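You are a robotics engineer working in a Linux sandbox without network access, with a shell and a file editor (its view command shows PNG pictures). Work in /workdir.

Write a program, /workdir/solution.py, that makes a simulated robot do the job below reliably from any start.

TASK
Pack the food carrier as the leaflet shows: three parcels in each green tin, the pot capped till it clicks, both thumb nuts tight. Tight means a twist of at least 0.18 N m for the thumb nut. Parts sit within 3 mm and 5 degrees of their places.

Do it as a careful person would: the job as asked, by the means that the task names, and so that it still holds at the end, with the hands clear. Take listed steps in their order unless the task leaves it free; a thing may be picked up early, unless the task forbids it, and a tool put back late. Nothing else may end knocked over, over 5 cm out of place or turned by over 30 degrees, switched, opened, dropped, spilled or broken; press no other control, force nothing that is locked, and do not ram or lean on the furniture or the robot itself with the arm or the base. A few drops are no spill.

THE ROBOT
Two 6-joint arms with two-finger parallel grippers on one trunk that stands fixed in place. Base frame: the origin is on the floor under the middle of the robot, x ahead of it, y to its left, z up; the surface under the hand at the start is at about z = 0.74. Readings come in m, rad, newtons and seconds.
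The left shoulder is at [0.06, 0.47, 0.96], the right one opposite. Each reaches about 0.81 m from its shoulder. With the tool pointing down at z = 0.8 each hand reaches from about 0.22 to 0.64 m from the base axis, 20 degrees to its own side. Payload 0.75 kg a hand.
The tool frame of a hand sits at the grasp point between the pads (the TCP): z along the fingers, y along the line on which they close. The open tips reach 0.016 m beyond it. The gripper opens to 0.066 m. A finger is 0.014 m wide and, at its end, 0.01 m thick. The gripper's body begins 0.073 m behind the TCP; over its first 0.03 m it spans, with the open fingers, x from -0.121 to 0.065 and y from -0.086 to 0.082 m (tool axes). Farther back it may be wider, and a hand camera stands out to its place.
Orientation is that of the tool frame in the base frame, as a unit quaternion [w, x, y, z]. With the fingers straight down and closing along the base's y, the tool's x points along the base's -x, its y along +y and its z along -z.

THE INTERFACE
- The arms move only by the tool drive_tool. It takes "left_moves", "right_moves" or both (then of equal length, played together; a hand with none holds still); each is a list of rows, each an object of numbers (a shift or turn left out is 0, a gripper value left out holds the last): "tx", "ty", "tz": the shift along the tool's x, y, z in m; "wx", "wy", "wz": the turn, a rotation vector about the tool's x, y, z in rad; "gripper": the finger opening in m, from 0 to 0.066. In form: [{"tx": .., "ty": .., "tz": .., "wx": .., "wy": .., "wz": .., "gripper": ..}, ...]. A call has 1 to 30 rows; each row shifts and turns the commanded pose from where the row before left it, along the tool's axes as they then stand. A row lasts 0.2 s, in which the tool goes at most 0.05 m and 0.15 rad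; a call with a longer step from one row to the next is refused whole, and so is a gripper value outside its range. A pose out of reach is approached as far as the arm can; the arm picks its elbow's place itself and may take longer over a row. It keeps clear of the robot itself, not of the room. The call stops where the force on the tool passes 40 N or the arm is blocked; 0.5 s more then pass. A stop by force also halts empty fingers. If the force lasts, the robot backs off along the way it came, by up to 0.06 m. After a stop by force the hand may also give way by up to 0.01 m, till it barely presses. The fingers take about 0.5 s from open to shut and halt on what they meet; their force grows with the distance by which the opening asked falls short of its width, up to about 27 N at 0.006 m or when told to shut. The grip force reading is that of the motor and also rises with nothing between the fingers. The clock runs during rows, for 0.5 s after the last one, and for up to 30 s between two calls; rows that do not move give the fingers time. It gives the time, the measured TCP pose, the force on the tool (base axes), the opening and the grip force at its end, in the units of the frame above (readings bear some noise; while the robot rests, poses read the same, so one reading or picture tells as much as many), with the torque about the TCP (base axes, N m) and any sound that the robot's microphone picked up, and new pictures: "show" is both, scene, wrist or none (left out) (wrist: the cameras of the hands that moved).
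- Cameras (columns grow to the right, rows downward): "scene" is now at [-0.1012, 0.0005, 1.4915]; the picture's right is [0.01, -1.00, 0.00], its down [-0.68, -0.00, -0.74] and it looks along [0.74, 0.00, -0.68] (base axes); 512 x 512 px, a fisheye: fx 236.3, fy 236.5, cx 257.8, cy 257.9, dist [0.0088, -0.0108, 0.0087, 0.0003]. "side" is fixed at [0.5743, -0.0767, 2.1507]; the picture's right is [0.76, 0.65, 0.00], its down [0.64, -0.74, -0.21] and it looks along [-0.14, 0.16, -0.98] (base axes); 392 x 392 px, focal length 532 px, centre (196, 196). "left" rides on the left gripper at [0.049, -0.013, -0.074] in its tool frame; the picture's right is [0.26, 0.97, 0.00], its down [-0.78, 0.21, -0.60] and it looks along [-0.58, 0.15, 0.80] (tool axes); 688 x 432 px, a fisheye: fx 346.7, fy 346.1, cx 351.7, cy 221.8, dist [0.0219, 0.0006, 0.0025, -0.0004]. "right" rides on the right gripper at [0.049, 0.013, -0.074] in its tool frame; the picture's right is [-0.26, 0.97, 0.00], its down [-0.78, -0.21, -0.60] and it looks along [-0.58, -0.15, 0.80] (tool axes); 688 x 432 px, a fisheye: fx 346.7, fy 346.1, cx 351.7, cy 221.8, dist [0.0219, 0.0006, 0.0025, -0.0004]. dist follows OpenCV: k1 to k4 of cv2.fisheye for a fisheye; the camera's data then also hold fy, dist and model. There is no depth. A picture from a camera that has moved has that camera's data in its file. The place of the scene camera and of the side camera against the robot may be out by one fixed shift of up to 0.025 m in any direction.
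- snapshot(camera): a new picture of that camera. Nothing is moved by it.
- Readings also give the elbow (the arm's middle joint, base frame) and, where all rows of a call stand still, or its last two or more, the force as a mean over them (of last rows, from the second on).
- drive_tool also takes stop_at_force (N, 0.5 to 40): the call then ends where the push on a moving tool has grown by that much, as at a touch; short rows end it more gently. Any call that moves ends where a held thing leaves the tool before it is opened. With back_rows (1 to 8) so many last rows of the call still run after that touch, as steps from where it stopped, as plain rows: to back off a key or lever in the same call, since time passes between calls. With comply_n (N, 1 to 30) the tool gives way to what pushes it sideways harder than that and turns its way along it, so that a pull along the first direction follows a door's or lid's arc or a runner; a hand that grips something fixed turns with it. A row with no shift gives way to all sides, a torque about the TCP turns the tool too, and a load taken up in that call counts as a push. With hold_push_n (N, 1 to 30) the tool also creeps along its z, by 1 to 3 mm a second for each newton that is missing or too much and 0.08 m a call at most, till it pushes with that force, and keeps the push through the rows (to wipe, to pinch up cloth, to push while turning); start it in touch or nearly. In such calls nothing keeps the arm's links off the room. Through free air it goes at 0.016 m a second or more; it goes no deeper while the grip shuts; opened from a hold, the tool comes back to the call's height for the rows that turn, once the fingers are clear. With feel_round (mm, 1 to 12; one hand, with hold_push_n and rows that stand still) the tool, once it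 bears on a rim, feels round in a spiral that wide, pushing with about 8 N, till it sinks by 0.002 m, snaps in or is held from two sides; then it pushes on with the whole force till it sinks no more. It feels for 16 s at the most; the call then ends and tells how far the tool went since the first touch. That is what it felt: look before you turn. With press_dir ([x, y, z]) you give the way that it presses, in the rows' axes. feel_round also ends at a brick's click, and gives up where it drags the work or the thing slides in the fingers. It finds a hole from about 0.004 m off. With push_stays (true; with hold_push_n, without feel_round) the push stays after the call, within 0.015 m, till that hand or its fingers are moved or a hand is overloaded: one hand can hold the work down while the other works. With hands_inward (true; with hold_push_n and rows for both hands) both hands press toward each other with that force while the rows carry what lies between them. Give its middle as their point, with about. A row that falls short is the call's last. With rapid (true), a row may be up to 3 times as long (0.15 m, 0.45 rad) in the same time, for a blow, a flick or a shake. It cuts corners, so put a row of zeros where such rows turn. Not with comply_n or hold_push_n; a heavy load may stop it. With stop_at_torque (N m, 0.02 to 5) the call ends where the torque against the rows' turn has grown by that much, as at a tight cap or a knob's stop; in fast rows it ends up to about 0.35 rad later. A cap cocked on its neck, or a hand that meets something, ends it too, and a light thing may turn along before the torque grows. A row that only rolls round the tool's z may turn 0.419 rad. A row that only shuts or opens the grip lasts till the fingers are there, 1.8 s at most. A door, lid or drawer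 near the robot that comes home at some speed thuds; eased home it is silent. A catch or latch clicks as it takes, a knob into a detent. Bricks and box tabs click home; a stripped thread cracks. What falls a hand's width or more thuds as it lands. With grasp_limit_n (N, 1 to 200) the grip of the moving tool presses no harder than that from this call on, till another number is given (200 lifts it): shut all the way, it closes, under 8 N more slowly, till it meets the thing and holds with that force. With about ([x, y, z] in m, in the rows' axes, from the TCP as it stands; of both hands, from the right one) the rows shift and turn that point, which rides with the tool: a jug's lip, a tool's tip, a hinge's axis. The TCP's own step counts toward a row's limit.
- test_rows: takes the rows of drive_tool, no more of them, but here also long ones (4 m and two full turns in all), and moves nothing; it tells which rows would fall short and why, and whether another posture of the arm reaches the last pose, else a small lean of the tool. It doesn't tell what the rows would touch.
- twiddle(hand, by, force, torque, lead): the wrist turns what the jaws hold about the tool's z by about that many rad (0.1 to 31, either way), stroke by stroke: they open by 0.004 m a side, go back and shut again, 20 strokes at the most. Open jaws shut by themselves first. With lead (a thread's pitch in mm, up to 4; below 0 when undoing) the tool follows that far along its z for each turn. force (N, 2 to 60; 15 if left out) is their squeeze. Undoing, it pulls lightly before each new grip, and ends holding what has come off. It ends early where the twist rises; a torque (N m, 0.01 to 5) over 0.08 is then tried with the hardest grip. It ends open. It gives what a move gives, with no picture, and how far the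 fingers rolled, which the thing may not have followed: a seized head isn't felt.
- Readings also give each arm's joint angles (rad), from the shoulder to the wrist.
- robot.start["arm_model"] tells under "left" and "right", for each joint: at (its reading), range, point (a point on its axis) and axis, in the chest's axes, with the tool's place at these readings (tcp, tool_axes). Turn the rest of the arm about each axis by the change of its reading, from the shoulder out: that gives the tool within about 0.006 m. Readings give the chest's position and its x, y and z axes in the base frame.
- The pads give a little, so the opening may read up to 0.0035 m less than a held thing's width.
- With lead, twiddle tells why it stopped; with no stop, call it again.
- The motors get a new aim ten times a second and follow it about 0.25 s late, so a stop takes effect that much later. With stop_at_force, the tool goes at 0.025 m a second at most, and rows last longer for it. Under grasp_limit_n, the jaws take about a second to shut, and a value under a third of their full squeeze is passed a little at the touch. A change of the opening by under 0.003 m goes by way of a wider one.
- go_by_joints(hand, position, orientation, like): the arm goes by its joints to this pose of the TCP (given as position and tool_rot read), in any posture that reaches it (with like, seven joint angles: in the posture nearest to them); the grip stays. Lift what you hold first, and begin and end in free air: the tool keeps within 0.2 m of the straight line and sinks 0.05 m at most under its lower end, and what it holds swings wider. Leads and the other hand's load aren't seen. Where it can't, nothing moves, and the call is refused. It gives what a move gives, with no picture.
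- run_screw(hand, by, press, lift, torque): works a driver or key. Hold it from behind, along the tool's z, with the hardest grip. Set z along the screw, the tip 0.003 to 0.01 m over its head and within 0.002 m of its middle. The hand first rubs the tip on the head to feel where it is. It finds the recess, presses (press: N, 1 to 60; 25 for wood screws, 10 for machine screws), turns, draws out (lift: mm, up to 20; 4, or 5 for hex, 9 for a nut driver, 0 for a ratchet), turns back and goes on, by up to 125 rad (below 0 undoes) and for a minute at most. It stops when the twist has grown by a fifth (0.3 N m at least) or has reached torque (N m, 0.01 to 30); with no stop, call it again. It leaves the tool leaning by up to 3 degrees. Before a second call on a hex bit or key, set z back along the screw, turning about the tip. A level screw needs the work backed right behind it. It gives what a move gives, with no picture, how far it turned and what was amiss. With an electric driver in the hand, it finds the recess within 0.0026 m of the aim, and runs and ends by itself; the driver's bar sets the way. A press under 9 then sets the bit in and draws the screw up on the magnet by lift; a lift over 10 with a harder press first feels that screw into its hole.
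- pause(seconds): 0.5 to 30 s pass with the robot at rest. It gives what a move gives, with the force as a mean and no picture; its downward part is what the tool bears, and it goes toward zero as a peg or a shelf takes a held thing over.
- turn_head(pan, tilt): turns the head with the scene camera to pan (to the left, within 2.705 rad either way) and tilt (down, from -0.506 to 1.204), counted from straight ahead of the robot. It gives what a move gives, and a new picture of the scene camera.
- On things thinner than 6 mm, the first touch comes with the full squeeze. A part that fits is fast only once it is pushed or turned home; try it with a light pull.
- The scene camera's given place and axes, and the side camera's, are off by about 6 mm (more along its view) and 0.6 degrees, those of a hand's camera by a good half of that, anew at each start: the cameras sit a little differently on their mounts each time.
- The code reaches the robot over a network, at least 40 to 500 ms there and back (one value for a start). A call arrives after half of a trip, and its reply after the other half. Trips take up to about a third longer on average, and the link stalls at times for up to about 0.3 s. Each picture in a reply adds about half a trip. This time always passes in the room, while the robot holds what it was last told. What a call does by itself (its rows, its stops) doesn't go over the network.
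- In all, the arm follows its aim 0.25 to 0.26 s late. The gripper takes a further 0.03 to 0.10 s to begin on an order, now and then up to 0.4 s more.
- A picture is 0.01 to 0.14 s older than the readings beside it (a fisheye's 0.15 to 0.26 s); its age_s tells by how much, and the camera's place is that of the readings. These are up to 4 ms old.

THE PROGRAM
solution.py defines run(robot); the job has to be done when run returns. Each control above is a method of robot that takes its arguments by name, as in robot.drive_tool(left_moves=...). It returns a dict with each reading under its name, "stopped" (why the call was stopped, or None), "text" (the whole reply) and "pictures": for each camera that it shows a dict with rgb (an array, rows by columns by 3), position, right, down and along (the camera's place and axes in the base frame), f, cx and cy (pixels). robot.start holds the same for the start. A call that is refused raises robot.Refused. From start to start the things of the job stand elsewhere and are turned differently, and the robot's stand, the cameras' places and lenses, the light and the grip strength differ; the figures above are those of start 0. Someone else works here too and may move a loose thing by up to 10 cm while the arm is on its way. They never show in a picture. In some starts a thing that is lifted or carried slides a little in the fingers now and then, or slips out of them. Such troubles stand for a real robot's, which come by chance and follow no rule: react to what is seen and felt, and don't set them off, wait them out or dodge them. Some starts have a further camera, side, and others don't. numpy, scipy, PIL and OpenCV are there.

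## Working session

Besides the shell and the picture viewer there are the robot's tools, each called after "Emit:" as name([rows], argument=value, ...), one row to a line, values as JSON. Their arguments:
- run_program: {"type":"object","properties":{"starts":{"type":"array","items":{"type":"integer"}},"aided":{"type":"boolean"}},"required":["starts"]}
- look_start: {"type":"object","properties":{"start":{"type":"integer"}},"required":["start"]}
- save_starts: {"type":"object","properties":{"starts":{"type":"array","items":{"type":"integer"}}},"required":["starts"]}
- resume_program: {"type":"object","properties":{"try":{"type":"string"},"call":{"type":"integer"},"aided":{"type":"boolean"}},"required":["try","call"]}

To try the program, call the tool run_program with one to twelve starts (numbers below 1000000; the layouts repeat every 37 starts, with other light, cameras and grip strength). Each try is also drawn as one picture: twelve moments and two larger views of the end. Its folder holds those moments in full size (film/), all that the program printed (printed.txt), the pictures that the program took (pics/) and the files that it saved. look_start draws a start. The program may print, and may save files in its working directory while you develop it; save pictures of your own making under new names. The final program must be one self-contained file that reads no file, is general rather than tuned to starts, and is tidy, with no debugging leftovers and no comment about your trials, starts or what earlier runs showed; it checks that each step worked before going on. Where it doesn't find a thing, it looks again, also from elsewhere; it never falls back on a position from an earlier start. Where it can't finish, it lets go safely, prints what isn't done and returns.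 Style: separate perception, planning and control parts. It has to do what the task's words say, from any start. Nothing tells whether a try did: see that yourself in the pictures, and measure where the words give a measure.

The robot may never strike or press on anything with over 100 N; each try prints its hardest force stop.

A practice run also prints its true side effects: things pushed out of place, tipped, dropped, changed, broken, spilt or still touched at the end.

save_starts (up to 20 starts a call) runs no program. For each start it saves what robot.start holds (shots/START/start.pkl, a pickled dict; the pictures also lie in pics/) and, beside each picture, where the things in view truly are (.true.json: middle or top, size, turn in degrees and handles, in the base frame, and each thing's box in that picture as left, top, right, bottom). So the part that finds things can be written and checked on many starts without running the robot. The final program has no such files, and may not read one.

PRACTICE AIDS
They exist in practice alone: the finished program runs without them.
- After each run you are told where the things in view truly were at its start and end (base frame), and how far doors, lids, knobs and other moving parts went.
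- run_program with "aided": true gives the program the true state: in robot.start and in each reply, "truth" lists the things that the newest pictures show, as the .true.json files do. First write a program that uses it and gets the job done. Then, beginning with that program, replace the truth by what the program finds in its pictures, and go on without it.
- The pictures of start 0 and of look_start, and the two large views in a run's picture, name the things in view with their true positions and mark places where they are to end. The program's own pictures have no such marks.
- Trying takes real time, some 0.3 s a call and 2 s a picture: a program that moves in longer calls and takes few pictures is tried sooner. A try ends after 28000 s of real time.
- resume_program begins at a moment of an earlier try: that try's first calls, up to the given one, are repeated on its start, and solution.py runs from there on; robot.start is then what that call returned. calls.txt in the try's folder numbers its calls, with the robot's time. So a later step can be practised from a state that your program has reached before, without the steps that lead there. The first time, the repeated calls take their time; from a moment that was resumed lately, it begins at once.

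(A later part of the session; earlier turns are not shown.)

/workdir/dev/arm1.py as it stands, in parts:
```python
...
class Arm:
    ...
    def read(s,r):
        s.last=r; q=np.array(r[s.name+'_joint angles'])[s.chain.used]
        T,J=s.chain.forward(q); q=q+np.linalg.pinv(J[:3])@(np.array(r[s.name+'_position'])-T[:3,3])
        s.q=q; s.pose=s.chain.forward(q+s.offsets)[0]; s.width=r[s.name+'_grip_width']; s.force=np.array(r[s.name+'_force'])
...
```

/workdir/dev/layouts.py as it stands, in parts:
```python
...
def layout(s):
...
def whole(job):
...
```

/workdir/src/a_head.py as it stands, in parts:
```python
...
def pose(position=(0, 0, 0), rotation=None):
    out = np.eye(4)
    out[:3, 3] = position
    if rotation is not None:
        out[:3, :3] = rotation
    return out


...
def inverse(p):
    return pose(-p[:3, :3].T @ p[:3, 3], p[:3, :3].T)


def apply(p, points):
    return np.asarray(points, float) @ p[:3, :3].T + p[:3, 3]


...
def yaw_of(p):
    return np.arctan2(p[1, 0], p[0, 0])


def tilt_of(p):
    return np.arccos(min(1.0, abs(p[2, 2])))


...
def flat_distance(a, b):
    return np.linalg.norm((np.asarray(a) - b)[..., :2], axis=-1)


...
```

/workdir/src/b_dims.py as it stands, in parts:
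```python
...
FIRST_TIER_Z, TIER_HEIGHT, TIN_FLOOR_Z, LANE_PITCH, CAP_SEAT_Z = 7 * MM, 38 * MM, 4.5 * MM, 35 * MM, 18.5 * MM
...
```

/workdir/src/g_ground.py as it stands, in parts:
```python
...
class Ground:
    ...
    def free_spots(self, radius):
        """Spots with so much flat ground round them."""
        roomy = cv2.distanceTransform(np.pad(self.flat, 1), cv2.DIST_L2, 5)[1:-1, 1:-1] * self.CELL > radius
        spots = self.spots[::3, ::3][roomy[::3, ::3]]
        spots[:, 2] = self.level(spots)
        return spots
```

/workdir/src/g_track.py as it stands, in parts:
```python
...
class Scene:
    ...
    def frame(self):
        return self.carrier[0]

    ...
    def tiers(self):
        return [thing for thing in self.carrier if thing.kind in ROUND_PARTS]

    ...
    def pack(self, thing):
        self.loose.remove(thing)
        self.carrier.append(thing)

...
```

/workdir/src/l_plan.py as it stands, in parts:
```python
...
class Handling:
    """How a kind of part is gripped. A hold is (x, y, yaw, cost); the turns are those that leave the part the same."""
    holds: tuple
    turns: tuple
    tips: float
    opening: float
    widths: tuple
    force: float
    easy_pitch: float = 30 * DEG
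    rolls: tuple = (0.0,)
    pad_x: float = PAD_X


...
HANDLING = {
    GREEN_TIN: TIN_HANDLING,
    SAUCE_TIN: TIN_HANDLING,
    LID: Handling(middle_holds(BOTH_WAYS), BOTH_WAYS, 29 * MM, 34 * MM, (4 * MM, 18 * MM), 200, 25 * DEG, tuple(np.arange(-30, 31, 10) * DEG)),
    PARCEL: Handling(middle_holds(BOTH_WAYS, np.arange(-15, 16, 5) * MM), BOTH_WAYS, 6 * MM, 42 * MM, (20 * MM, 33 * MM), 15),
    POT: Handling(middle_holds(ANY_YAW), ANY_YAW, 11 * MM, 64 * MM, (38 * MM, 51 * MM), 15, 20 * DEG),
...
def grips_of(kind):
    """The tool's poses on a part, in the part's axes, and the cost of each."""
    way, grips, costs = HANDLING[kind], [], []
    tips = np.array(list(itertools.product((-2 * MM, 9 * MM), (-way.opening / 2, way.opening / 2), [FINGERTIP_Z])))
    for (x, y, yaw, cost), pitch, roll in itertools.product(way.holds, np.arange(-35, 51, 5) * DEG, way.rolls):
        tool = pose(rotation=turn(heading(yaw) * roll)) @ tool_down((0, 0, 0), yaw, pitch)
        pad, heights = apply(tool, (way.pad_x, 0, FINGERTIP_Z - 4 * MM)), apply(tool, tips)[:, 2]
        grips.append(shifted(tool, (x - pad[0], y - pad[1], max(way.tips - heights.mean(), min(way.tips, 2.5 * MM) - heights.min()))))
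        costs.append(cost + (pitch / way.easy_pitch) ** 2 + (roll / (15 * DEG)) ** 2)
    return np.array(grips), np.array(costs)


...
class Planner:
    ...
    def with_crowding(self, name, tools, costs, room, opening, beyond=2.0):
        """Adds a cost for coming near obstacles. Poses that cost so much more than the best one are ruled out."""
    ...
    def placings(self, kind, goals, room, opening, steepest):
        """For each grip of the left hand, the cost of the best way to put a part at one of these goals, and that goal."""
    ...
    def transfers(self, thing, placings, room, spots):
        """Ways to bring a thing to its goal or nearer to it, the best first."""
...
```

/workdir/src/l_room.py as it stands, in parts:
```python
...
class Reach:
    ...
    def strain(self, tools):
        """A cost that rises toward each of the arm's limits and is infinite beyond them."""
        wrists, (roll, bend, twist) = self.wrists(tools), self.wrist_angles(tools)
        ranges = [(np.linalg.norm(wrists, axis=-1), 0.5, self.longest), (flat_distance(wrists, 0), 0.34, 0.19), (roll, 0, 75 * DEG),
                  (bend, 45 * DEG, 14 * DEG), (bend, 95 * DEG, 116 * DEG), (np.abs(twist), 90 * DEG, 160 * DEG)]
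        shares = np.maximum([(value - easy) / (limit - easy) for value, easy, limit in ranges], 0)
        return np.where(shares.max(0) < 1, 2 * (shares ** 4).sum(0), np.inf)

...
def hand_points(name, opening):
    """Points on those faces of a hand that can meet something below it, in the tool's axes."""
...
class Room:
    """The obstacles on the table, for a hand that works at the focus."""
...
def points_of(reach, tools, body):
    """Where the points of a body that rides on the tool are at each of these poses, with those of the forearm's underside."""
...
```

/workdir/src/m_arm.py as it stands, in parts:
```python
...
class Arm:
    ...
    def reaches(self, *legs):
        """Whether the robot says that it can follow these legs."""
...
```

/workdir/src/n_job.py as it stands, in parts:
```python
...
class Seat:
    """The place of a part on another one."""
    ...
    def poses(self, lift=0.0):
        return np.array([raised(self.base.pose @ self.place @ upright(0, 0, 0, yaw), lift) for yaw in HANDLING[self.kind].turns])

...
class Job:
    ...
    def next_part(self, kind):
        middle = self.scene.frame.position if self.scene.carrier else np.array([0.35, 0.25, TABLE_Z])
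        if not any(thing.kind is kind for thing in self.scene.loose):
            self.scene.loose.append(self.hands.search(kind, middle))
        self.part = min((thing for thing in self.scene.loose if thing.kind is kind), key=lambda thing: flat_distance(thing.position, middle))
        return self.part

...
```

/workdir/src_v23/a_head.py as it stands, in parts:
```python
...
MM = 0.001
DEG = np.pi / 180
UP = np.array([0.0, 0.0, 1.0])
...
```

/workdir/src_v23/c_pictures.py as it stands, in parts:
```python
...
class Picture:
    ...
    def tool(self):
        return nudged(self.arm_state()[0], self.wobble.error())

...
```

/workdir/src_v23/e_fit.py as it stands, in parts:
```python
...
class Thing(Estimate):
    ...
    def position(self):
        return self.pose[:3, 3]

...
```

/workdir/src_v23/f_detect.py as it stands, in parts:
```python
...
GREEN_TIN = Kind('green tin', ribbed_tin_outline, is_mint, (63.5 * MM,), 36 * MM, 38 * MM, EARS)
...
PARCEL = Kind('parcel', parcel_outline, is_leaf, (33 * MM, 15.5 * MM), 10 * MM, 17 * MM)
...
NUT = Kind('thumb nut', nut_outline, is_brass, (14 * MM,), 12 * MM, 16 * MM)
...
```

```bash
cd /workdir && cat src/n_handle2.py src/n_job.py
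```

```text
# ======================================================================================
# Control: turning a nut
# ======================================================================================

class Spanner:
    """Turns a nut that stands on its rod, by strokes of the wrist alone. The fingertips stay above the lid."""

    SWING, MOST_STROKES = 2.6, 14
    LIGHT_GRIP, FIRM_GRIP = 20, 28
    SNUG, TIGHT = 0.12, 0.21

    def __init__(self, hands, nut):
        self.hands, self.arm, self.nut, self.frame = hands, hands.arm, nut, hands.scene.frame

    @property
    def height(self):
        return self.nut.position[2] - self.frame.position[2]

    @property
    def grip_point(self):
        return np.r_[self.nut.position[:2], self.frame.position[2] + max(self.height + 5 * MM, OVER_LID_Z)]

    def find_nut(self):
        self.hands.confirm(self.nut, self.arm.look(), spread_of(2, 1.5, 0.2, 1))
        note_thing('nut', self.nut, self.height * 1e3)  #dev

    def approach(self):
        def above(height):
            return tool_down(self.grip_point + UP * (FINGERTIP_Z + height), outward)

        outward = self.hands.reach.outward(self.nut.position)
        self.hands.travel(above(25 * MM), opening=38 * MM)
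        self.find_nut()
        self.hands.settle(above(20 * MM), 1.5 * MM)
        self.hands.lower(above(2 * MM))

    def centre(self):
        off = self.grip_point - apply(self.arm.pose, (0, 0, FINGERTIP_Z))
        if np.linalg.norm(off) > 0.7 * MM:
            self.arm.trim(0.8 * off)

    def wind_back(self):
        self.arm.grip(32 * MM)
        self.centre()
        self.arm.roll_to(self.SWING)
        self.hands.check()
        self.find_nut()
        self.centre()

    def stroke(self, angle, force, step, **options):
        """Grips and turns. Returns whether a stop on torque has ended the turn."""
        arm = self.arm
        arm.grip(0.0, grasp_limit_n=force)
        if arm.opening < HANDLING[NUT].widths[0]:
            raise Trouble('the fingers missed the thumb nut')
        arm.roll_to(max(arm.aim[5] - angle, -self.SWING), step, **options)
        note('   j6', float(arm.joints[5] / DEG), 'tq', float(arm.twist * 1e3), 'sq', arm.squeeze, truths('thumb nut', 'carrier frame', 'carrier lid'))  #dev
        if 'torque' in (arm.stopped or ''):
            return True
        self.hands.check()
        return False

    def run_down(self, height):
        """Turns the nut till it is down at this height over the frame's foot, or snug."""
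        for _ in range(self.MOST_STROKES):
            self.wind_back()
            angle = 2 * np.pi * (self.height - height) / THREAD_PITCH
            if angle < 1.5 or self.stroke(angle, self.LIGHT_GRIP, 0.2, stop_at_torque=self.SNUG):
                return
        raise Trouble('the thumb nut does not go down')

    def tighten(self):
        """Turns till the twist is reached twice running. The wrist springs back after a stop, so a plain stroke comes last."""
        stops = 0
        for _ in range(self.MOST_STROKES // 2):
            self.wind_back()
            if stops == 2:
                return self.stroke(0.9, self.FIRM_GRIP, 0.07)
            stops = stops + 1 if self.stroke(1.7, self.FIRM_GRIP, 0.07, stop_at_torque=self.TIGHT) else 0
        raise Trouble('the thumb nut does not get tight')

    def leave(self):
        self.arm.hold_still()
        self.hands.let_go()
        self.arm.roll_to(0.0)


# ======================================================================================
# The job
# ======================================================================================

@dataclass
class Seat:
    """The place of a part on another one."""
    kind: Kind
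    base: Thing
    place: np.ndarray

    def poses(self, lift=0.0):
        return np.array([raised(self.base.pose @ self.place @ upright(0, 0, 0, yaw), lift) for yaw in HANDLING[self.kind].turns])

    def nearest(self, thing):
        return min(self.poses(), key=lambda seated: abs(difference(thing.pose, seated)[5]))

    def has(self, thing, shift, lift, angle):
        """Whether a thing is here, to within so much across, in height and in its turn."""
        step = difference(thing.pose, self.nearest(thing))
        turned = np.linalg.norm(step[3:]) if HANDLING[self.kind].turns == BOTH_WAYS else tilt_of(thing.pose)
        return np.linalg.norm(step[:2]) < shift and abs(step[2]) < lift and turned < angle


class Job:
    """The leaflet's steps. Each one checks its result, and can begin anew from whatever a mishap has left."""

    TRIES = 7

    def __init__(self, robot):
        self.scene = Scene()
        self.hands = Hands(robot, self.scene)
        self.part, self.clicks_before_cap = None, 0
        self.done = 0  #dev

    def next_part(self, kind):
        middle = self.scene.frame.position if self.scene.carrier else np.array([0.35, 0.25, TABLE_Z])
        if not any(thing.kind is kind for thing in self.scene.loose):
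            self.scene.loose.append(self.hands.search(kind, middle))
        self.part = min((thing for thing in self.scene.loose if thing.kind is kind), key=lambda thing: flat_distance(thing.position, middle))
        return self.part

    def bring(self, thing, seat, lift, height, opening, steepest=np.pi):
        """Fetches a part and holds it this high over its seat. Returns the place that it will be let go in."""
        room = Room(self.scene.ground, self.scene.tiers if thing.kind not in ROUND_PARTS else [self.scene.frame], seat.base.position)
        goal = self.hands.fetch(thing, self.hands.planner.placings(thing.kind, seat.poses(lift), room, opening, steepest))
        self.hands.travel(raised(goal @ self.hands.grip, height))
        return inverse(seat.base.pose) @ goal

    def aim(self, seat, place, height, tolerance):
        """Looks at the held part and at the carrier below it, and lines them up at this height."""
        hands = self.hands
        if self.scene.has_moved(hands.measure_held()):
            raise Trouble('the carrier is not where it was')
        note_thing('base', seat.base)  #dev
        above = raised(seat.base.pose @ place @ hands.grip, height)
        if np.linalg.norm(difference(above, hands.arm.pose)[3:]) > 12 * DEG:
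            raise Trouble(f'the {seat.kind.name} has turned in the fingers')
        hands.move(above, pace=0.25)
        hands.settle(above, tolerance)

    def review(self, thing, seat, spread):
        """Looks where a part has ended."""
        thing.pose = seat.nearest(thing)
        picture = self.hands.inspect()
        if not refit(picture, [thing], spread):
            raise Trouble(f'the {thing.kind.name} is not in its place')
        if thing.kind in ROUND_PARTS:
            self.scene.follow_rods(picture)
        note_thing('packed', thing, md(difference(thing.pose, seat.nearest(thing))))  #dev

    def accept(self, thing, seat, *tolerances):
        if not seat.has(thing, *tolerances):
            raise Trouble(f'the {thing.kind.name} does not sit right')
        self.scene.pack(thing)

    def take_frame(self):
        if not self.scene.carrier:
            self.scene.pack(self.next_part(FRAME))
        self.hands.inspect()

    def thread(self, seat, place, touch):
        """Lowers the held part's ears over the rods' tips, which they meet at this height, circling wider at each try."""
        hands, shares = self.hands, np.linspace(0, 1, 25)[1:]
        for radius in np.arange(4) * MM:
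            self.aim(seat, place, touch + 10 * MM, 0.9 * MM)
            seated, grip = seat.base.pose @ place, hands.grip
            hands.move(raised(seated @ grip, touch + 2 * MM), pace=0.2)
            circling = heading(4 * np.pi * shares) * radius * np.minimum(1, 4 * np.minimum(shares, 1 - shares))[:, None]
            hands.arm.follow([shifted(seated @ grip, shift + UP * (touch + 2 * MM - 9 * MM * share)) for share, shift in zip(shares, circling)], pace=0.05)
            hands.check()
            hands.measure_held()
            sunk = seated[2, 3] + touch - apply(hands.held.pose, RODS)[:, 2]
            note('threaded', radius * 1e3, md(difference(inverse(hands.grip), inverse(grip))), sunk * 1e3)  #dev
            if sunk.min() > 3 * MM and np.linalg.norm(difference(inverse(hands.grip), inverse(grip))[3:5]) < 2 * DEG:
                return
            hands.move(raised(seated @ grip, touch + 14 * MM), pace=0.3)
        raise Trouble(f'the {seat.kind.name} does not go over the rods')

    def stack(self, kind):
        hands, frame, z = self.hands, self.scene.frame, self.scene.next_tier_height
        thing, seat, tolerances = self.next_part(kind), Seat(kind, frame, pose(UP * z)), (3 * MM, 3 * MM, 4 * DEG)
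        if not seat.has(thing, *tolerances):
            touch = S.rod_z - z - (0 if kind is LID else S.ear_z - 6 * MM)
            place = self.bring(thing, seat, 0, touch + (20 if kind is LID else 32) * MM, 20 * MM)
            self.aim(seat, place, touch + 12 * MM, 2 * MM)
            self.thread(seat, place, touch)
            hands.move(raised(frame.pose @ place @ hands.grip, 8 * MM), pace=0.5)
            hands.arm.rebase()
            hands.move(raised(frame.pose @ place @ hands.grip, 0.5 * MM), pace=0.2)
            hands.let_go(16 * MM)
            self.review(thing, seat, spread_of(2, 1, 0.5, 2))
        self.accept(thing, seat, *tolerances)

    def lay_parcel(self, lane):
        """Beside the wall the fingers have no room at the floor, so there the parcel is let go a little higher."""
        hands, tin = self.hands, self.scene.tiers[-1]
        thing, seat = self.next_part(PARCEL), Seat(PARCEL, tin, pose((0, lane * LANE_PITCH, TIN_FLOOR_Z)))
        if not seat.has(thing, 15 * MM, 10 * MM, 25 * DEG):
            drop = 12.5 * MM if lane else 6 * MM if len(self.scene.tiers) == 2 else 3 * MM
            place = self.bring(thing, seat, drop, 45 * MM - drop, 32 * MM)
            self.aim(seat, place, 12 * MM, 2 * MM)
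            self.aim(seat, place, 8 * MM, 1 * MM)
            hands.lower(tin.pose @ place @ hands.grip)
            hands.let_go(4 * MM)
            self.review(thing, seat, spread_of(3, 0.3, 0.3, 4))
        checkpoint('laid', self)  #dev
        for _ in range(4):
            if seat.has(thing, 2.2 * MM, 3 * MM, 3.5 * DEG):
                break
            self.straighten(thing, seat)
        self.accept(thing, seat, 2.7 * MM, 3 * MM, 4.5 * DEG)

    def straighten(self, parcel, seat):
        """Slides a parcel into its place: by its middle, or if it lies askew, by the end that is farther off."""
        seated = seat.nearest(parcel)
        askew = abs(difference(parcel.pose, seated)[5]) > 3 * DEG
        spots = np.array([(x, 0, PARCEL.height) for x in ((-18 * MM, 18 * MM) if askew else (0,))])
        points, shifts = apply(parcel.pose, spots), (apply(seated, spots) - apply(parcel.pose, spots)) * (1, 1, 0)
        worst = np.linalg.norm(shifts, axis=1).argmax()
        self.hands.use('left')
        self.hands.slide(parcel, points[worst], shifts[worst])
        self.review(parcel, seat, spread_of(3, 0.3, 0.3, 4))

    def seat_pot(self):
        hands, tin = self.hands, self.scene.tiers[-1]
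        thing, seat, tolerances = self.next_part(POT), Seat(POT, tin, pose(UP * TIN_FLOOR_Z)), (2.5 * MM, 3.5 * MM, 4 * DEG)
        if not seat.has(thing, *tolerances):
            place = self.bring(thing, seat, 0.5 * MM, 45 * MM, 57 * MM, 21 * DEG)
            self.aim(seat, place, 18 * MM, 2 * MM)
            self.aim(seat, place, 14 * MM, 0.9 * MM)
            hands.move(tin.pose @ place @ hands.grip, pace=0.2)
            hands.let_go(10 * MM)
            self.review(thing, seat, spread_of(3, 2, 1, 1))
        self.accept(thing, seat, *tolerances)
        self.clicks_before_cap = hands.arms['left'].clicks

    def cap_pot(self):
        def has_clicked():
            return hands.arms['left'].clicks > self.clicks_before_cap

        hands, pot = self.hands, self.scene.carrier[-1]
        thing, seat = self.next_part(CAP), Seat(CAP, pot, pose(UP * CAP_SEAT_Z))
        if not seat.has(thing, 3 * MM, 6 * MM, 8 * DEG) and not has_clicked():
            place = self.bring(thing, seat, 0, 40 * MM, 64 * MM, 21 * DEG)
            self.aim(seat, place, 20 * MM, 2 * MM)
            self.aim(seat, place, 16 * MM, 0.9 * MM)
            hands.move(raised(pot.pose @ place @ hands.grip, 3 * MM), pace=0.15)
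            hands.let_go(10 * MM)
            self.review(thing, seat, spread_of(3, 3, 3, 1))
        if not has_clicked():
            if not seat.has(thing, 4 * MM, 8 * MM, 12 * DEG):
                raise Trouble('the cap lies askew on the pot')
            hands.use('left')
            hands.press(thing, apply(thing.pose, UP * CAP.height))
            self.review(thing, seat, spread_of(3, 3, 1, 1))
        if not has_clicked():
            raise Trouble('the cap did not click')
        self.scene.pack(thing)

    def start_nut(self, rod, height):
        """Puts a nut on a rod and turns it down to this height."""
        hands, frame = self.hands, self.scene.frame
        thing, seat = self.next_part(NUT), Seat(NUT, frame, pose(rod + UP * NUT_START_Z))
        if seat.has(thing, 6 * MM, 9 * MM, 10 * DEG):
            hands.use('left')
            spanner = Spanner(hands, thing)
            spanner.approach()
        else:
            place = self.bring(thing, seat, 0, 41 * MM, 36 * MM, 1 * DEG)
            self.aim(seat, place, 38 * MM, 2 * MM)
            self.aim(seat, place, 11 * MM, 0.7 * MM)
            hands.move(raised(frame.pose @ place @ hands.grip, -1.5 * MM), pace=0.1)
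            hands.measure_held()
            if not seat.has(thing, 2.5 * MM, 2.5 * MM, 6 * DEG):
                raise Trouble('the thumb nut did not go onto its rod')
            spanner, hands.held = Spanner(hands, thing), None
            hands.arm.rebase()
            spanner.stroke(np.pi, spanner.LIGHT_GRIP, 0.3, stop_at_torque=spanner.SNUG)
        spanner.run_down(height)
        spanner.leave()
        thing.pose = frame.pose @ pose(rod + UP * spanner.height)
        self.scene.pack(thing)

    def tighten(self, rod):
        hands, frame = self.hands, self.scene.frame
        hands.inspect()
        thing = min((thing for thing in self.scene.carrier if thing.kind is NUT), key=lambda nut: flat_distance(nut.position, apply(frame.pose, rod)))
        thing.pose = at_height(frame.pose @ pose(rod), thing.position[2])
        spanner = Spanner(hands, thing)
        spanner.approach()
        if spanner.height > NUT_SEAT_Z + 1 * MM:
            spanner.run_down(ALL_THE_WAY)
        spanner.tighten()
        if spanner.height > NUT_SEAT_Z + 2.5 * MM:
            raise Trouble('the thumb nut binds above the lid')
        spanner.leave()

    def steps(self):
        """The first nut waits a little short of the lid, which would tip if only one of its ears were held down."""
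        do = functools.partial
        parcels = [(f'a parcel in its {name} lane', do(self.lay_parcel, lane)) for name, lane in (('middle', 0), ('second', -1), ('third', 1))]
        return [('finding the frame', self.take_frame),
                ('the first green tin', do(self.stack, GREEN_TIN)), *parcels,
                ('the second green tin', do(self.stack, GREEN_TIN)), *parcels,
                ('the yellow tin', do(self.stack, SAUCE_TIN)), ('the pot', self.seat_pot), ('the cap', self.cap_pot), ('the lid', do(self.stack, LID)),
                ('the first thumb nut', do(self.start_nut, RODS[0], NUT_SEAT_Z + 2.5 * MM)), ('a look at the carrier', self.hands.inspect),
                ('the second thumb nut', do(self.start_nut, RODS[1], ALL_THE_WAY)),
                ('tightening the first nut', do(self.tighten, RODS[0])), ('tightening the second nut', do(self.tighten, RODS[1]))]

    def recover(self):
        """Frees the hand, and finds the carrier and the part in work anew."""
        at_carrier = self.scene.carrier and flat_distance(self.hands.arm.pose[:3, 3], self.scene.frame.position) < 0.15
        self.hands.come_free()
        if self.part in self.scene.loose:
            self.hands.find_again(self.part)
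        if at_carrier:
            self.hands.inspect()

    def attempt(self, step):
        for tried in range(1, self.TRIES + 1):
            try:
                if tried > 1:
                    self.recover()
                return step()
            except Trouble as trouble:
                note('TROUBLE', trouble)  #dev
                if tried == self.TRIES:
                    raise

    def work(self):
        steps = self.steps()
        del steps[:self.done]  #dev
        try:
            if not self.scene.ground:
                self.attempt(self.hands.survey)
            while steps:
                checkpoint(f'step {self.done}', self)  #dev
                self.attempt(steps[0][1])
                del steps[0]
                self.done += 1  #dev
            print('The carrier is packed: the cap has clicked and both thumb nuts are tight.')
        except (Trouble, Missing) as trouble:
            print(f'Stopped, since {trouble}. Not done: {", ".join(name for name, _ in steps)}.')
            with contextlib.suppress(Trouble):
                self.hands.come_free()
        with contextlib.suppress(Trouble):
            self.hands.park()


def run(robot):
    Job(robot).work()
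```

```bash
cd /workdir && export OMP_NUM_THREADS=1 OPENBLAS_NUM_THREADS=1; time python3 dev/layouts.py 0 1 2 3; diff <(sed -n '/^class Planner/,$p' src_v23/l_plan.py) <(sed -n '/^class Planner/,$p' src/l_plan.py) | head -120; grep -n "PARCEL:" src_v23/l_plan.py
```

```text
0 2s 
1 3s par:D34! par:PULLl40^0D8
2 7s par:D24! par:PULLl40^25PULLr40^0PULLl40^25PULLr40^0PULLl40^25LOOP par:PULLr120^30r7D4 lid:l10^41D0
3 7s par:PULLr40^20PULLl40^10PULLr40^20PULLl40^10PULLr40^20LOOP par:PULLl40^0D3 thu:r10^40D4
4c4
<     RELAY_COST = 3.0
---
>     RELAY_COST, HIGH_COST = 3.0, 18.0
33a34,39
>     def cheapest(self, tools, costs, room, opening):
>         """For each row of the left tool's poses, the cost and the index of the one that is best, crowding included."""
>         rows, best = np.arange(len(tools))[:, None], np.argsort(costs, 1)[:, :3]
>         totals = self.with_crowding('left', tools[rows, best].reshape(-1, 4, 4), costs[rows, best].ravel(), room, opening, np.inf).reshape(best.shape)
>         return totals.min(1), best[rows[:, 0], totals.argmin(1)]
> 
37d42
<         tools = goals[:, None] @ grips
40,44c45,47
<         costs = np.where(np.arccos(-grips[:, 2, 2].clip(-1, 1)) < steepest, costs, np.inf) + self.strain('left', tools)
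<         best = np.argsort(costs, 0)[:2]
<         picks = np.arange(len(grips))
<         totals = self.with_crowding('left', tools[best, picks].reshape(-1, 4, 4), costs[best, picks].ravel(), room, opening, np.inf).reshape(best.shape)
<         return totals.min(0), goals[best[totals.argmin(0), picks]]
---
>         tools, costs = goals @ grips[:, None], np.where(np.arccos(-grips[:, 2, 2].clip(-1, 1)) < steepest, costs, np.inf)
>         totals, best = self.cheapest(tools, costs[:, None] + self.strain('left', tools), room, opening)
>         return totals, goals[best]
53c56
<             rests, onward = self.rests(thing, spots, placing_costs)
---
>             rests, onward = self.rests(thing, spots, placing_costs, room)
63c66
<     def rests(self, thing, spots, placing_costs):
---
>     def rests(self, thing, spots, placing_costs, room):
72c75,76
<         onward = (self.strain('left', rests[:, None] @ grips_of(thing.kind)[0][usable]) + placing_costs[usable]).min(1)
---
>         tools = rests[:, None] @ grips_of(thing.kind)[0][usable]
>         onward = self.cheapest(tools, self.strain('left', tools) + placing_costs[usable], room, HANDLING[thing.kind].opening)[0]
76c80
<         """Where a held thing can be set down, or None."""
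---
>         """Where a held thing can best be set down."""
81c85,107
<         return rests[costs.argmin()] if np.isfinite(costs).any() else None
---
>         return rests[costs.argmin()]
> 
>     def touch(self, name, point, room):
>         """The cost and the pose of the best way to put a hand's shut fingertips on a point from above."""
>         outward = self.reaches[name].outward(point)
>         angles = np.array(list(itertools.product(np.arange(-90, 91, 15), np.arange(0, 46, 5)))) * DEG
>         tools = np.array([tool_down(point, outward + swing, pitch) @ pose(-FINGERTIP) for swing, pitch in angles])
>         costs = self.strain(name, tools) + (angles[:, 0] / (60 * DEG)) ** 2 + (angles[:, 1] / (20 * DEG)) ** 2
>         costs = self.with_crowding(name, tools, costs, room, 0.0)
>         return costs.min(), tools[costs.argmin()]
> 
>     def pull(self, thing, room, ground):
>         """The arm that can slide a thing to where it is easier to grip, and the shift; None if there is no such way."""
>         (grips, costs), best = grips_of(thing.kind), (np.inf, None)
>         for name, reach in self.reaches.items() if thing.kind in (PARCEL, CAP, NUT) else ():
>             effort = self.touch(name, thing.position + UP * thing.kind.height, room)[0]
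>             for swing, length in itertools.product(np.arange(-45, 46, 15) * DEG, np.arange(40, 181, 20) * MM):
>                 shift = -length * heading(reach.outward(thing.position) + swing)
>                 way = apply(thing.pose, foot_points(thing.kind)) + shift * np.linspace(0.2, 1, 12)[:, None, None]
>                 if np.isfinite(effort) and ground.is_flat(way).all() and room.gaps(way + UP * 2 * MM).min() > 3 * MM:
>                     cost = effort + length / 0.05 + min(20, (self.strain(name, shifted(thing.pose, shift) @ grips) + costs).min())
>                     best = min(best, (cost, (name, shift)), key=lambda entry: entry[0])
>         return best[1]
83,84c109,110
<     def view(self, name, room, point, distance, yaw, aside=18 * DEG):
<         """The pose from which a hand's camera sees a point best, from this distance and about along this yaw."""
---
>     def views(self, name, room, point, distance, yaw, aside=18 * DEG):
>         """A few poses from which a hand's camera sees a point from this distance and about along this yaw, the best first."""
91c117
<         return tools[costs.argmin()] if np.isfinite(costs.min()) else None
---
>         return [tools[k] for k in np.argsort(costs)[:40:10] if np.isfinite(costs[k])]
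41:    PARCEL: Handling(middle_holds(BOTH_WAYS, np.arange(-15, 16, 5) * MM), BOTH_WAYS, 6 * MM, 42 * MM, (20 * MM, 33 * MM), 15, 30 * DEG, (-12 * DEG, 0.0, 12 * DEG)),
real	1m3.549s
user	0m56.989s
sys	0m6.300s
```

```bash
cd /workdir && export OMP_NUM_THREADS=1 OPENBLAS_NUM_THREADS=1; cat > dev/pl1.py <<'EOF'
src=open('/workdir/dev/layouts.py').read().split("for s in map")[0]
exec(src)
for s in map(int,sys.argv[1:]):
    job=layout(s); sc=job.scene; h=job.hands
    print('layout',s,'frame',sc.frame.position.round(3),round(yaw_of(sc.frame.pose)/DEG))
    for n in range(2):
        t=job.next_part(GREEN_TIN); t.pose=sc.frame.pose@pose(UP*sc.next_tier_height); sc.pack(t)
        for lane in (0,-1,1):
            seat=Seat(PARCEL,sc.tiers[-1],pose((0,lane*LANE_PITCH,TIN_FLOOR_Z)))
            lift=12.5*MM if lane else 6*MM if n==0 else 3*MM
            room=Room(sc.ground,sc.tiers,seat.base.position)
            c,g=h.planner.placings(PARCEL,seat.poses(lift),room,32*MM,np.pi)
            grips,gc=grips_of(PARCEL); k=c.argmin(); tool=g[k]@grips[k]
            pts=points_of(h.planner.reaches['left'],tool[None],hand_points('left',32*MM))
            gaps=room.gaps(pts[0][:,None]); j=gaps.argmin()
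            print(n,lane,'min',c.min().round(1),'n<8',(c<8).sum(),'tilt',round(tilt_of(grips[k])/DEG),'gap',(gaps.min()*1e3).round(1),'at',(apply(inverse(tool),pts[0][j])*1e3).round())
EOF
python3 dev/pl1.py 0 1 2 3
```

```text
layout 0 frame [0.3 0.3 0.7] -85
0 0 min 1.8 n<8 42 tilt 5 gap 7.7 at [-88.   0. -96.]
0 -1 min 2.7 n<8 94 tilt 0 gap 4.4 at [ -5. -26.   6.]
0 1 min 2.7 n<8 100 tilt 0 gap 4.4 at [-5. 26.  6.]
1 0 min 0.1 n<8 112 tilt 5 gap 19.8 at [ 65.   1. -68.]
1 -1 min 2.7 n<8 136 tilt 0 gap 4.4 at [ -5. -26.   6.]
1 1 min 2.6 n<8 148 tilt 5 gap 4.5 at [11. 26.  6.]
layout 1 frame [0.3 0.3 0.7] -98
0 0 min 2.0 n<8 40 tilt 5 gap 7.7 at [-88.  -0. -96.]
0 -1 min 2.9 n<8 56 tilt 5 gap 4.3 at [ -5. -26.   6.]
0 1 min 2.7 n<8 100 tilt 0 gap 4.4 at [-5. 26.  6.]
1 0 min 0.1 n<8 112 tilt 5 gap 19.8 at [ 65.   1. -68.]
1 -1 min 2.9 n<8 130 tilt 5 gap 4.3 at [ -5. -26.   6.]
1 1 min 2.7 n<8 148 tilt 5 gap 4.5 at [11. 26.  6.]
layout 2 frame [0.4 0.1 0.7] -94
0 0 min 1.7 n<8 42 tilt 5 gap 7.7 at [-88.   0. -96.]
0 -1 min 2.6 n<8 104 tilt 5 gap 4.5 at [ 11. -26.   6.]
0 1 min 2.6 n<8 102 tilt 5 gap 4.5 at [11. 26.  6.]
1 0 min 0.1 n<8 112 tilt 5 gap 19.8 at [ 65.   1. -68.]
1 -1 min 2.6 n<8 150 tilt 5 gap 4.5 at [ 11. -26.   6.]
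1 1 min 2.6 n<8 148 tilt 5 gap 4.5 at [11. 26.  6.]
layout 3 frame [0.3 0.3 0.7] -85
0 0 min 2.1 n<8 40 tilt 5 gap 7.7 at [-88.  -0. -96.]
0 -1 min 2.8 n<8 56 tilt 5 gap 4.3 at [ -5. -26.   6.]
0 1 min 2.7 n<8 94 tilt 0 gap 4.4 at [-5. 26.  6.]
1 0 min 0.1 n<8 112 tilt 5 gap 19.8 at [ 65.   1. -68.]
1 -1 min 2.8 n<8 122 tilt 5 gap 4.3 at [ -5. -26.   6.]
1 1 min 2.7 n<8 144 tilt 0 gap 4.4 at [-5. 26.  6.]
```

```bash
cd /workdir && export OMP_NUM_THREADS=1 OPENBLAS_NUM_THREADS=1; cat > dev/pl2.py <<'EOF'
src=open('/workdir/dev/layouts.py').read().split("for s in map")[0]
exec(src)
for s in map(int,sys.argv[1:]):
    job=layout(s); sc=job.scene; h=job.hands; P=h.planner
    print('layout',s,'frame',(sc.frame.position*1e3).round(),round(yaw_of(sc.frame.pose)/DEG),'tray',(sc.ground.tray[:2,3]*1e3).round())
    for thing in [t for t in sc.loose if t.kind is PARCEL]:
        grips,gc=grips_of(PARCEL); tools=thing.pose@grips; room=h.room(thing,thing.position); o=''
        for name in ('left','right'):
            st=P.strain(name,tools)+gc; c=P.with_crowding(name,tools,st,room,HANDLING[PARCEL].opening); k=c.argmin()
            if not np.isfinite(c[k]): o+=f' {name}: none'; continue
            pts=points_of(P.reaches[name],tools[k][None],hand_points(name,42*MM)); gaps=room.gaps(pts[0][:,None]); j=gaps.argmin()
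            o+=f' {name}: {c[k]:.1f} (free {st.min():.1f}) tilt {tilt_of(grips[k])/DEG:.0f} gap {gaps.min()*1e3:.1f} at {(apply(inverse(tools[k]),pts[0][j])*1e3).round()}'
        print((thing.position*1e3).round(),round(yaw_of(thing.pose)/DEG),o)
EOF
python3 dev/pl2.py 1 2 3
```

```text
layout 1 frame [270. 296. 740.] -98 tray [288.  45.]
[226.  88. 744.] -84  left: 31.0 (free 0.0) tilt 0 gap -11.0 at [-24. -84. -73.] right: 32.6 (free 0.3) tilt 0 gap -11.0 at [-24.  77. -73.]
[286.  91. 744.] -91  left: 4.1 (free 0.0) tilt 5 gap 2.8 at [11. 31.  6.] right: 4.7 (free 0.6) tilt 20 gap 2.8 at [ -3. -31.  16.]
[335.  73. 744.] -88  left: 3.3 (free 0.0) tilt 0 gap 3.7 at [ 11. -31.   6.] right: 3.9 (free 0.7) tilt 20 gap 3.7 at [-3. 31. 16.]
[231.  -6. 744.] -90  left: 31.0 (free 0.0) tilt 0 gap -11.0 at [-24. -84. -73.] right: 31.0 (free 0.0) tilt 0 gap -11.0 at [-24.  84. -73.]
[291.  -2. 744.] -83  left: 0.4 (free 0.0) tilt 0 gap 12.6 at [ 13. -32.  -6.] right: 0.4 (free 0.0) tilt 5 gap 12.4 at [-9. 32. -6.]
[569. -91. 740.] -132  left: none right: 0.9 (free 0.9) tilt 25 gap 27.0 at [-3. 21. 16.]
layout 2 frame [384. 146. 740.] -94 tray [399. -70.]
[339. -23. 744.] -87  left: 20.9 (free 0.2) tilt 0 gap 0.0 at [ -3. -31.  16.] right: 20.0 (free 0.0) tilt 0 gap 0.0 at [-3. 31. 16.]
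[ 323. -237.  740.] -67  left: 6.6 (free 6.0) tilt 50 gap 10.2 at [ 26.  45. -40.] right: 0.0 (free 0.0) tilt 0 gap 27.0 at [-3. 21. 16.]
[408. -25. 744.] -17  left: 5.3 (free 0.8) tilt 20 gap 2.3 at [ 24.  77. -73.] right: 1.7 (free 0.4) tilt 0 gap 7.8 at [ 6. 31.  6.]
[ 339. -117.  744.] -93  left: 23.3 (free 1.5) tilt 30 gap -1.7 at [ 10. -31.  16.] right: 20.0 (free 0.0) tilt 0 gap 0.0 at [-3. 31. 16.]
[395. -98. 744.] -74  left: 3.5 (free 1.5) tilt 30 gap 6.2 at [ 13. -32.  -6.] right: 0.8 (free 0.0) tilt 5 gap 10.5 at [ 11. -31.   6.]
[ 666. -173.  740.] -49  left: none right: none
layout 3 frame [258. 284. 740.] -85 tray [278.  41.]
[218.  88. 744.] -87  left: 31.0 (free 0.0) tilt 0 gap -11.0 at [-24. -84. -73.] right: 32.5 (free 0.3) tilt 0 gap -11.0 at [-24.  70. -73.]
[278.  88. 744.] -94  left: 0.4 (free 0.0) tilt 0 gap 12.1 at [ -9. -32.  -6.] right: 0.9 (free 0.5) tilt 15 gap 12.0 at [13. 32. -6.]
[338.  87. 744.] -88  left: 20.0 (free 0.0) tilt 0 gap 0.0 at [-3. 31. 16.] right: 22.2 (free 0.9) tilt 25 gap -1.2 at [ 10. -31.  16.]
[ 569. -108.  740.] 34  left: none right: 0.8 (free 0.7) tilt 20 gap 27.0 at [-3. 21. 16.]
[295.   1. 744.] -36  left: 0.1 (free 0.0) tilt 5 gap 23.0 at [ -9. -32.  -6.] right: 0.1 (free 0.0) tilt 0 gap 22.5 at [13. 32. -6.]
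[277. -94. 740.] -33  left: 2.1 (free 0.7) tilt 20 gap 9.5 at [11. 31.  6.] right: 1.1 (free 0.0) tilt 5 gap 10.7 at [11. 31.  6.]
```

```bash
cd /workdir && python3 - <<'EOF'
import re
p='src/l_plan.py'; s=open(p).read()
s=s.replace("""    rolls: tuple = (0.0,)
""","""    rolls: tuple = (0.0,)
    easy_roll: float = 15 * DEG
""")
s=s.replace("""42 * MM, (20 * MM, 33 * MM), 15),""","""42 * MM, (20 * MM, 33 * MM), 15,
                     rolls=(-12 * DEG, 0.0, 12 * DEG), easy_roll=7 * DEG),""")
s=s.replace("(roll / (15 * DEG)) ** 2)","(roll / way.easy_roll) ** 2)")
open(p,'w').write(s)
EOF
export OMP_NUM_THREADS=1 OPENBLAS_NUM_THREADS=1; (python3 dev/layouts.py $(seq 0 2 36) > /tmp/la.txt 2>&1 &  python3 dev/layouts.py $(seq 1 2 35) > /tmp/lb.txt 2>&1; wait); sort -n /tmp/la.txt /tmp/lb.txt
```

```text
0 2s 
1 2s 
2 2s par:PULLr120^30r7D4 lid:l10^41D0
3 2s thu:r10^40D4
4 2s par:D10^32 lid:D9^41
5 2s thu:r9^35D3
6 2s par:PULLr100^25r6D3
7 2s par:D7^35
8 2s lid:D4^31
9 10s par:l13^32D3 lid:r8^31D1 thu:PULLr40^5r8D4 thu:PULLr40^0PULLr40^0PULLr40^0PULLr40^0r17!LOOP
10 2s par:D9^37 par:PULLr120^40r8D3 thu:r8^30D3
11 4s lid:D9^41 thu:r18!l7D3 thu:PULLr40^0r18!l8D3
12 2s lid:D4^31
13 2s par:PULLr100^25r6D3
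14 2s 
15 2s par:PULLr160^40r4D0 par:PULLr140^35r6D3 thu:r8^30D3
16 2s 
17 2s 
18 2s thu:l8^30D4
19 2s 
20 2s 
21 2s 
22 2s lid:r7^31D1
23 2s par:PULLr140^40r12D3 thu:r8^30D3 thu:r9^35D3
24 2s par:r8^30D3 thu:r7^30D2
25 2s lid:r8^40D1
26 2s 
27 2s lid:D7^40
28 2s par:D11^32 lid:D8^44
29 2s thu:r8^30D3
30 2s 
31 2s 
32 2s lid:l10^41D0 thu:r10^35D4
33 2s par:D13^32
34 2s lid:r9^40D1 thu:r8^30D3
35 2s 
36 2s par:D10^37
```

```bash
cd /workdir && export OMP_NUM_THREADS=1 OPENBLAS_NUM_THREADS=1; cat > dev/pl3.py <<'EOF'
src=open('/workdir/dev/layouts.py').read().split("for s in map")[0]
exec(src)
oldplan=plan
def plan(job,kind,seat,lift,opening,steepest=np.pi):
    if kind is NUT:
        sc=job.scene; h=job.hands; P=h.planner; thing=job.next_part(kind)
        grips,gc=grips_of(NUT); tools=thing.pose@grips; room=h.room(thing,thing.position); o=''
        for name in ('left','right'):
            st=P.strain(name,tools)+gc; c=P.with_crowding(name,tools,st,room,HANDLING[NUT].opening); k=c.argmin()
            if not np.isfinite(c[k]): o+=f' {name}: none'; continue
            pts=points_of(P.reaches[name],tools[k][None],hand_points(name,42*MM)); gaps=room.gaps(pts[0][:,None]); j=gaps.argmin()
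            o+=f' {name}: {c[k]:.1f} (free {st.min():.1f}) tilt {tilt_of(grips[k])/DEG:.0f} gap {gaps.min()*1e3:.1f} at {(apply(inverse(tools[k]),pts[0][j])*1e3).round()}'
        print((thing.position*1e3).round(),o,'frame',(sc.frame.position*1e3).round(),'leaflet',(sc.ground.leaflet[:2,3]*1e3).round())
        pl=P.placings(kind,seat.poses(lift),Room(sc.ground,sc.tiers,seat.base.position),opening,steepest)
        print('placing',pl[0].min())
        spots=h.free_spots(thing); print(len(spots),'spots; nearest to left',flat_distance(spots,P.reaches['left'].shoulder).min())
        rests,onward=P.rests(thing,spots,pl[0],room)
        for k in range(0,len(rests),12): print((rests[k,:2,3]*1e3).round(),onward[k:k+12].min().round(1),end='; ')
        print()
        for t in P.transfers(thing,pl,room,spots)[:3]: print(t.cost,t.arm,(t.goal[:3,3]*1e3).round())
    return oldplan(job,kind,seat,lift,opening,steepest)
for s in map(int,sys.argv[1:]):
    job=layout(s); whole(job)
EOF
python3 dev/pl3.py 9 11
```

```text
[ 529. -196.  740.]  left: none right: 0.1 (free 0.0) tilt 5 gap 27.0 at [-3. 21. 16.] frame [325. 107. 740.] leaflet [608.  47.]
placing 0.6295672056904293
2485 spots; nearest to left 0.20764635024538966
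[288.  12.] 9.5; [264.   0.] 9.5; [264.  12.] 8.9; [264.  24.] 8.6; [444. 144.] 4.3; [420. 144.] 8.6; [444. 156.] 3.4; [480. 168.] 0.6; [456. 168.] 1.0; [432. 168.] 8.6; [468. 180.] 0.6; [468. 144.] 0.8; [492. 192.] 0.6; [420. 180.] 8.6; [408. 180.] 8.6; [444. 108.] 10.5; [492. 204.] 0.6; [480. 204.] 0.6; [408. 192.] 8.6; [396. 192.] 8.6; [276.   0.] 9.8; [276. -12.] 10.5; [264.  12.] 8.9; [348. -12.] 12.5; [300. -96.] 15.7; [312. -96.] 16.0; [324. -96.] 16.3; [396.  12.] 12.9; [ 324. -108.] 16.9; [348. -96.] 16.9; [ 300. -132.] 17.7; [408.   0.] 13.9; [408. -12.] 14.5; [ 324. -132.] 18.2; [372. -96.] 17.6; [ 312. -144.] 18.6; [420. -12.] 14.9; [ 300. -156.] 19.0; [432. 108.] 9.9; [432.  36.] 7.2; [ 372. -120.] 18.8; [396. -96.] 18.3; [432. -12.] 15.3; [ 372. -132.] 19.5; [ 360. -144.] 19.8; [444.  60.] 5.2; [444.  36.] 3.6; [444.  12.] 14.7; [ 300. -180.] 20.4; [432. 132.] 9.0; 
33.01756296493997 right [264.  24. 740.]
33.41144192582247 right [264.  12. 740.]
36.79538025790963 right [264.  12. 740.]
[ 384. -390.  740.]  left: none right: 0.0 (free 0.0) tilt 5 gap 27.0 at [-3. 21. 16.] frame [325. 107. 740.] leaflet [608.  47.]
placing 3.630817484458939
2525 spots; nearest to left 0.20764635024538966
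[276.   0.] 12.8; [276.  12.] 12.2; [288.   0.] 13.1; [432. 120.] 12.4; [432. 132.] 12.0; [420. 144.] 11.6; [456. 144.] 5.0; [444. 156.] 5.0; [456. 132.] 5.0; [420. 168.] 11.6; [456. 168.] 5.0; [396. 180.] 11.6; [420. 180.] 11.6; [456. 180.] 3.7; [468. 144.] 4.4; [408. 192.] 11.6; [444. 192.] 3.8; [468. 192.] 3.6; [384. 204.] 11.6; [264. 192.] 11.6; [264. -12.] 13.2; [288.   0.] 13.1; [288.  12.] 12.5; [300. -96.] 18.7; [ 300. -132.] 20.7; [324. -96.] 19.3; [ 324. -108.] 19.9; [ 312. -156.] 22.3; [ 312. -168.] 23.0; [360. -12.] 15.9; [ 300. -204.] 24.7; [ 324. -168.] 23.2; [372.  12.] 15.1; [ 348. -120.] 21.2; [ 312. -216.] 25.6; [ 348. -144.] 22.5; [384.  24.] 14.9; [ 324. -216.] 25.9; [ 348. -168.] 23.8; [372. -96.] 20.6; [ 372. -108.] 21.2; [ 264. -300.] 29.6; [ 288. -288.] 29.3; [ 372. -132.] 22.5; [ 360. -180.] 24.7; [ 264. -312.] 30.3; [ 360. -192.] 25.4; [408.  48.] 14.6; [ 360. -204.] 26.1; [408.  12.] 16.3; 
40.19363586052138 right [276.  12. 740.]
42.86519582253517 right [276.  12. 740.]
43.254240680930906 right [288.  12. 740.]
[ 548. -181.  740.]  left: none right: 0.2 (free 0.1) tilt 10 gap 27.0 at [-3. 21. 16.] frame [374. 159. 740.] leaflet [658. 114.]
placing 3.334896157428101
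2219 spots; nearest to left 0.2552837197330369
[324.  48.] 11.4; [492. 192.] 12.3; [396.  60.] 13.3; [492. 180.] 12.7; [504. 216.] 4.7; [492. 216.] 11.6; [456. 216.] 11.3; [492. 228.] 5.1; [456. 228.] 11.3; [492. 240.] 3.8; [468. 240.] 11.3; [528. 252.] 3.4; [516. 216.] 3.6; [480. 252.] 4.0; [408.  60.] 13.8; [516. 264.] 3.3; [492. 264.] 3.4; [396.  48.] 13.9; [444. 264.] 11.3; [540. 276.] 3.4; [324.  48.] 11.4; [396.  60.] 13.3; [372. -36.] 17.2; [408.  60.] 13.8; [372. -60.] 18.4; [372. -72.] 19.0; [420.  48.] 14.8; [360. -96.] 19.9; [432.  72.] 14.2; [ 360. -108.] 20.6; [420. -24.] 18.2; [ 372. -108.] 20.9; [408. -72.] 20.2; [ 384. -108.] 21.3; [420. -60.] 19.9; [ 360. -132.] 21.9; [ 384. -120.] 21.9; [420. -84.] 21.1; [456.  72.] 15.2; [444. -36.] 19.6; [ 384. -132.] 22.5; [432. -84.] 21.5; [ 420. -108.] 22.4; [432. -96.] 22.1; [468.  84.] 15.2; [468. 108.] 14.2; [468. 120.] 13.8; [444. -96.] 22.5; [ 408. -144.] 23.8; [480.  48.] 17.2; 
17.583383855750032 right [324.  48. 740.]
17.803192018834608 right [324.  48. 740.]
18.86996345279715 right [324.  48. 740.]
[ 349. -296.  740.]  left: none right: 0.0 (free 0.0) tilt 5 gap 27.0 at [-3. 21. 16.] frame [374. 159. 740.] leaflet [658. 114.]
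placing 3.349023121149114
2256 spots; nearest to left 0.2552837197330369
[324.  48.] 11.4; [480. 168.] 12.5; [480. 192.] 11.7; [480. 204.] 11.3; [456. 216.] 11.3; [468. 216.] 11.3; [480. 216.] 11.3; [504. 216.] 4.7; [492. 228.] 5.2; [456. 240.] 11.3; [468. 240.] 11.3; [492. 240.] 3.7; [456. 252.] 11.3; [336. 264.] 11.3; [516. 240.] 3.4; [504. 192.] 6.7; [444. 264.] 11.3; [348. 276.] 11.3; [372. 276.] 11.3; [516. 252.] 3.4; [324.  48.] 11.4; [360. -60.] 18.1; [360. -96.] 20.0; [ 324. -216.] 25.6; [372. -72.] 19.0; [384. -24.] 17.0; [ 324. -240.] 27.0; [ 336. -228.] 26.5; [384. -60.] 18.8; [ 372. -132.] 22.2; [ 372. -144.] 22.8; [ 348. -228.] 26.8; [ 324. -276.] 29.0; [396. -60.] 19.2; [ 384. -132.] 22.5; [ 336. -276.] 29.2; [396. -96.] 21.0; [ 396. -108.] 21.6; [ 396. -120.] 22.3; [ 372. -216.] 26.7; [408. -72.] 20.2; [ 396. -144.] 23.5; [ 336. -300.] 30.6; [ 372. -240.] 28.0; [ 348. -300.] 30.8; [432.  72.] 14.2; [420. -72.] 20.6; [ 408. -144.] 23.9; [ 336. -312.] 31.3; [432. -36.] 19.2; 
18.307285911326243 right [324.  48. 740.]
19.874447147615186 right [324.  48. 740.]
20.462846287267684 right [384. -24. 744.]
```

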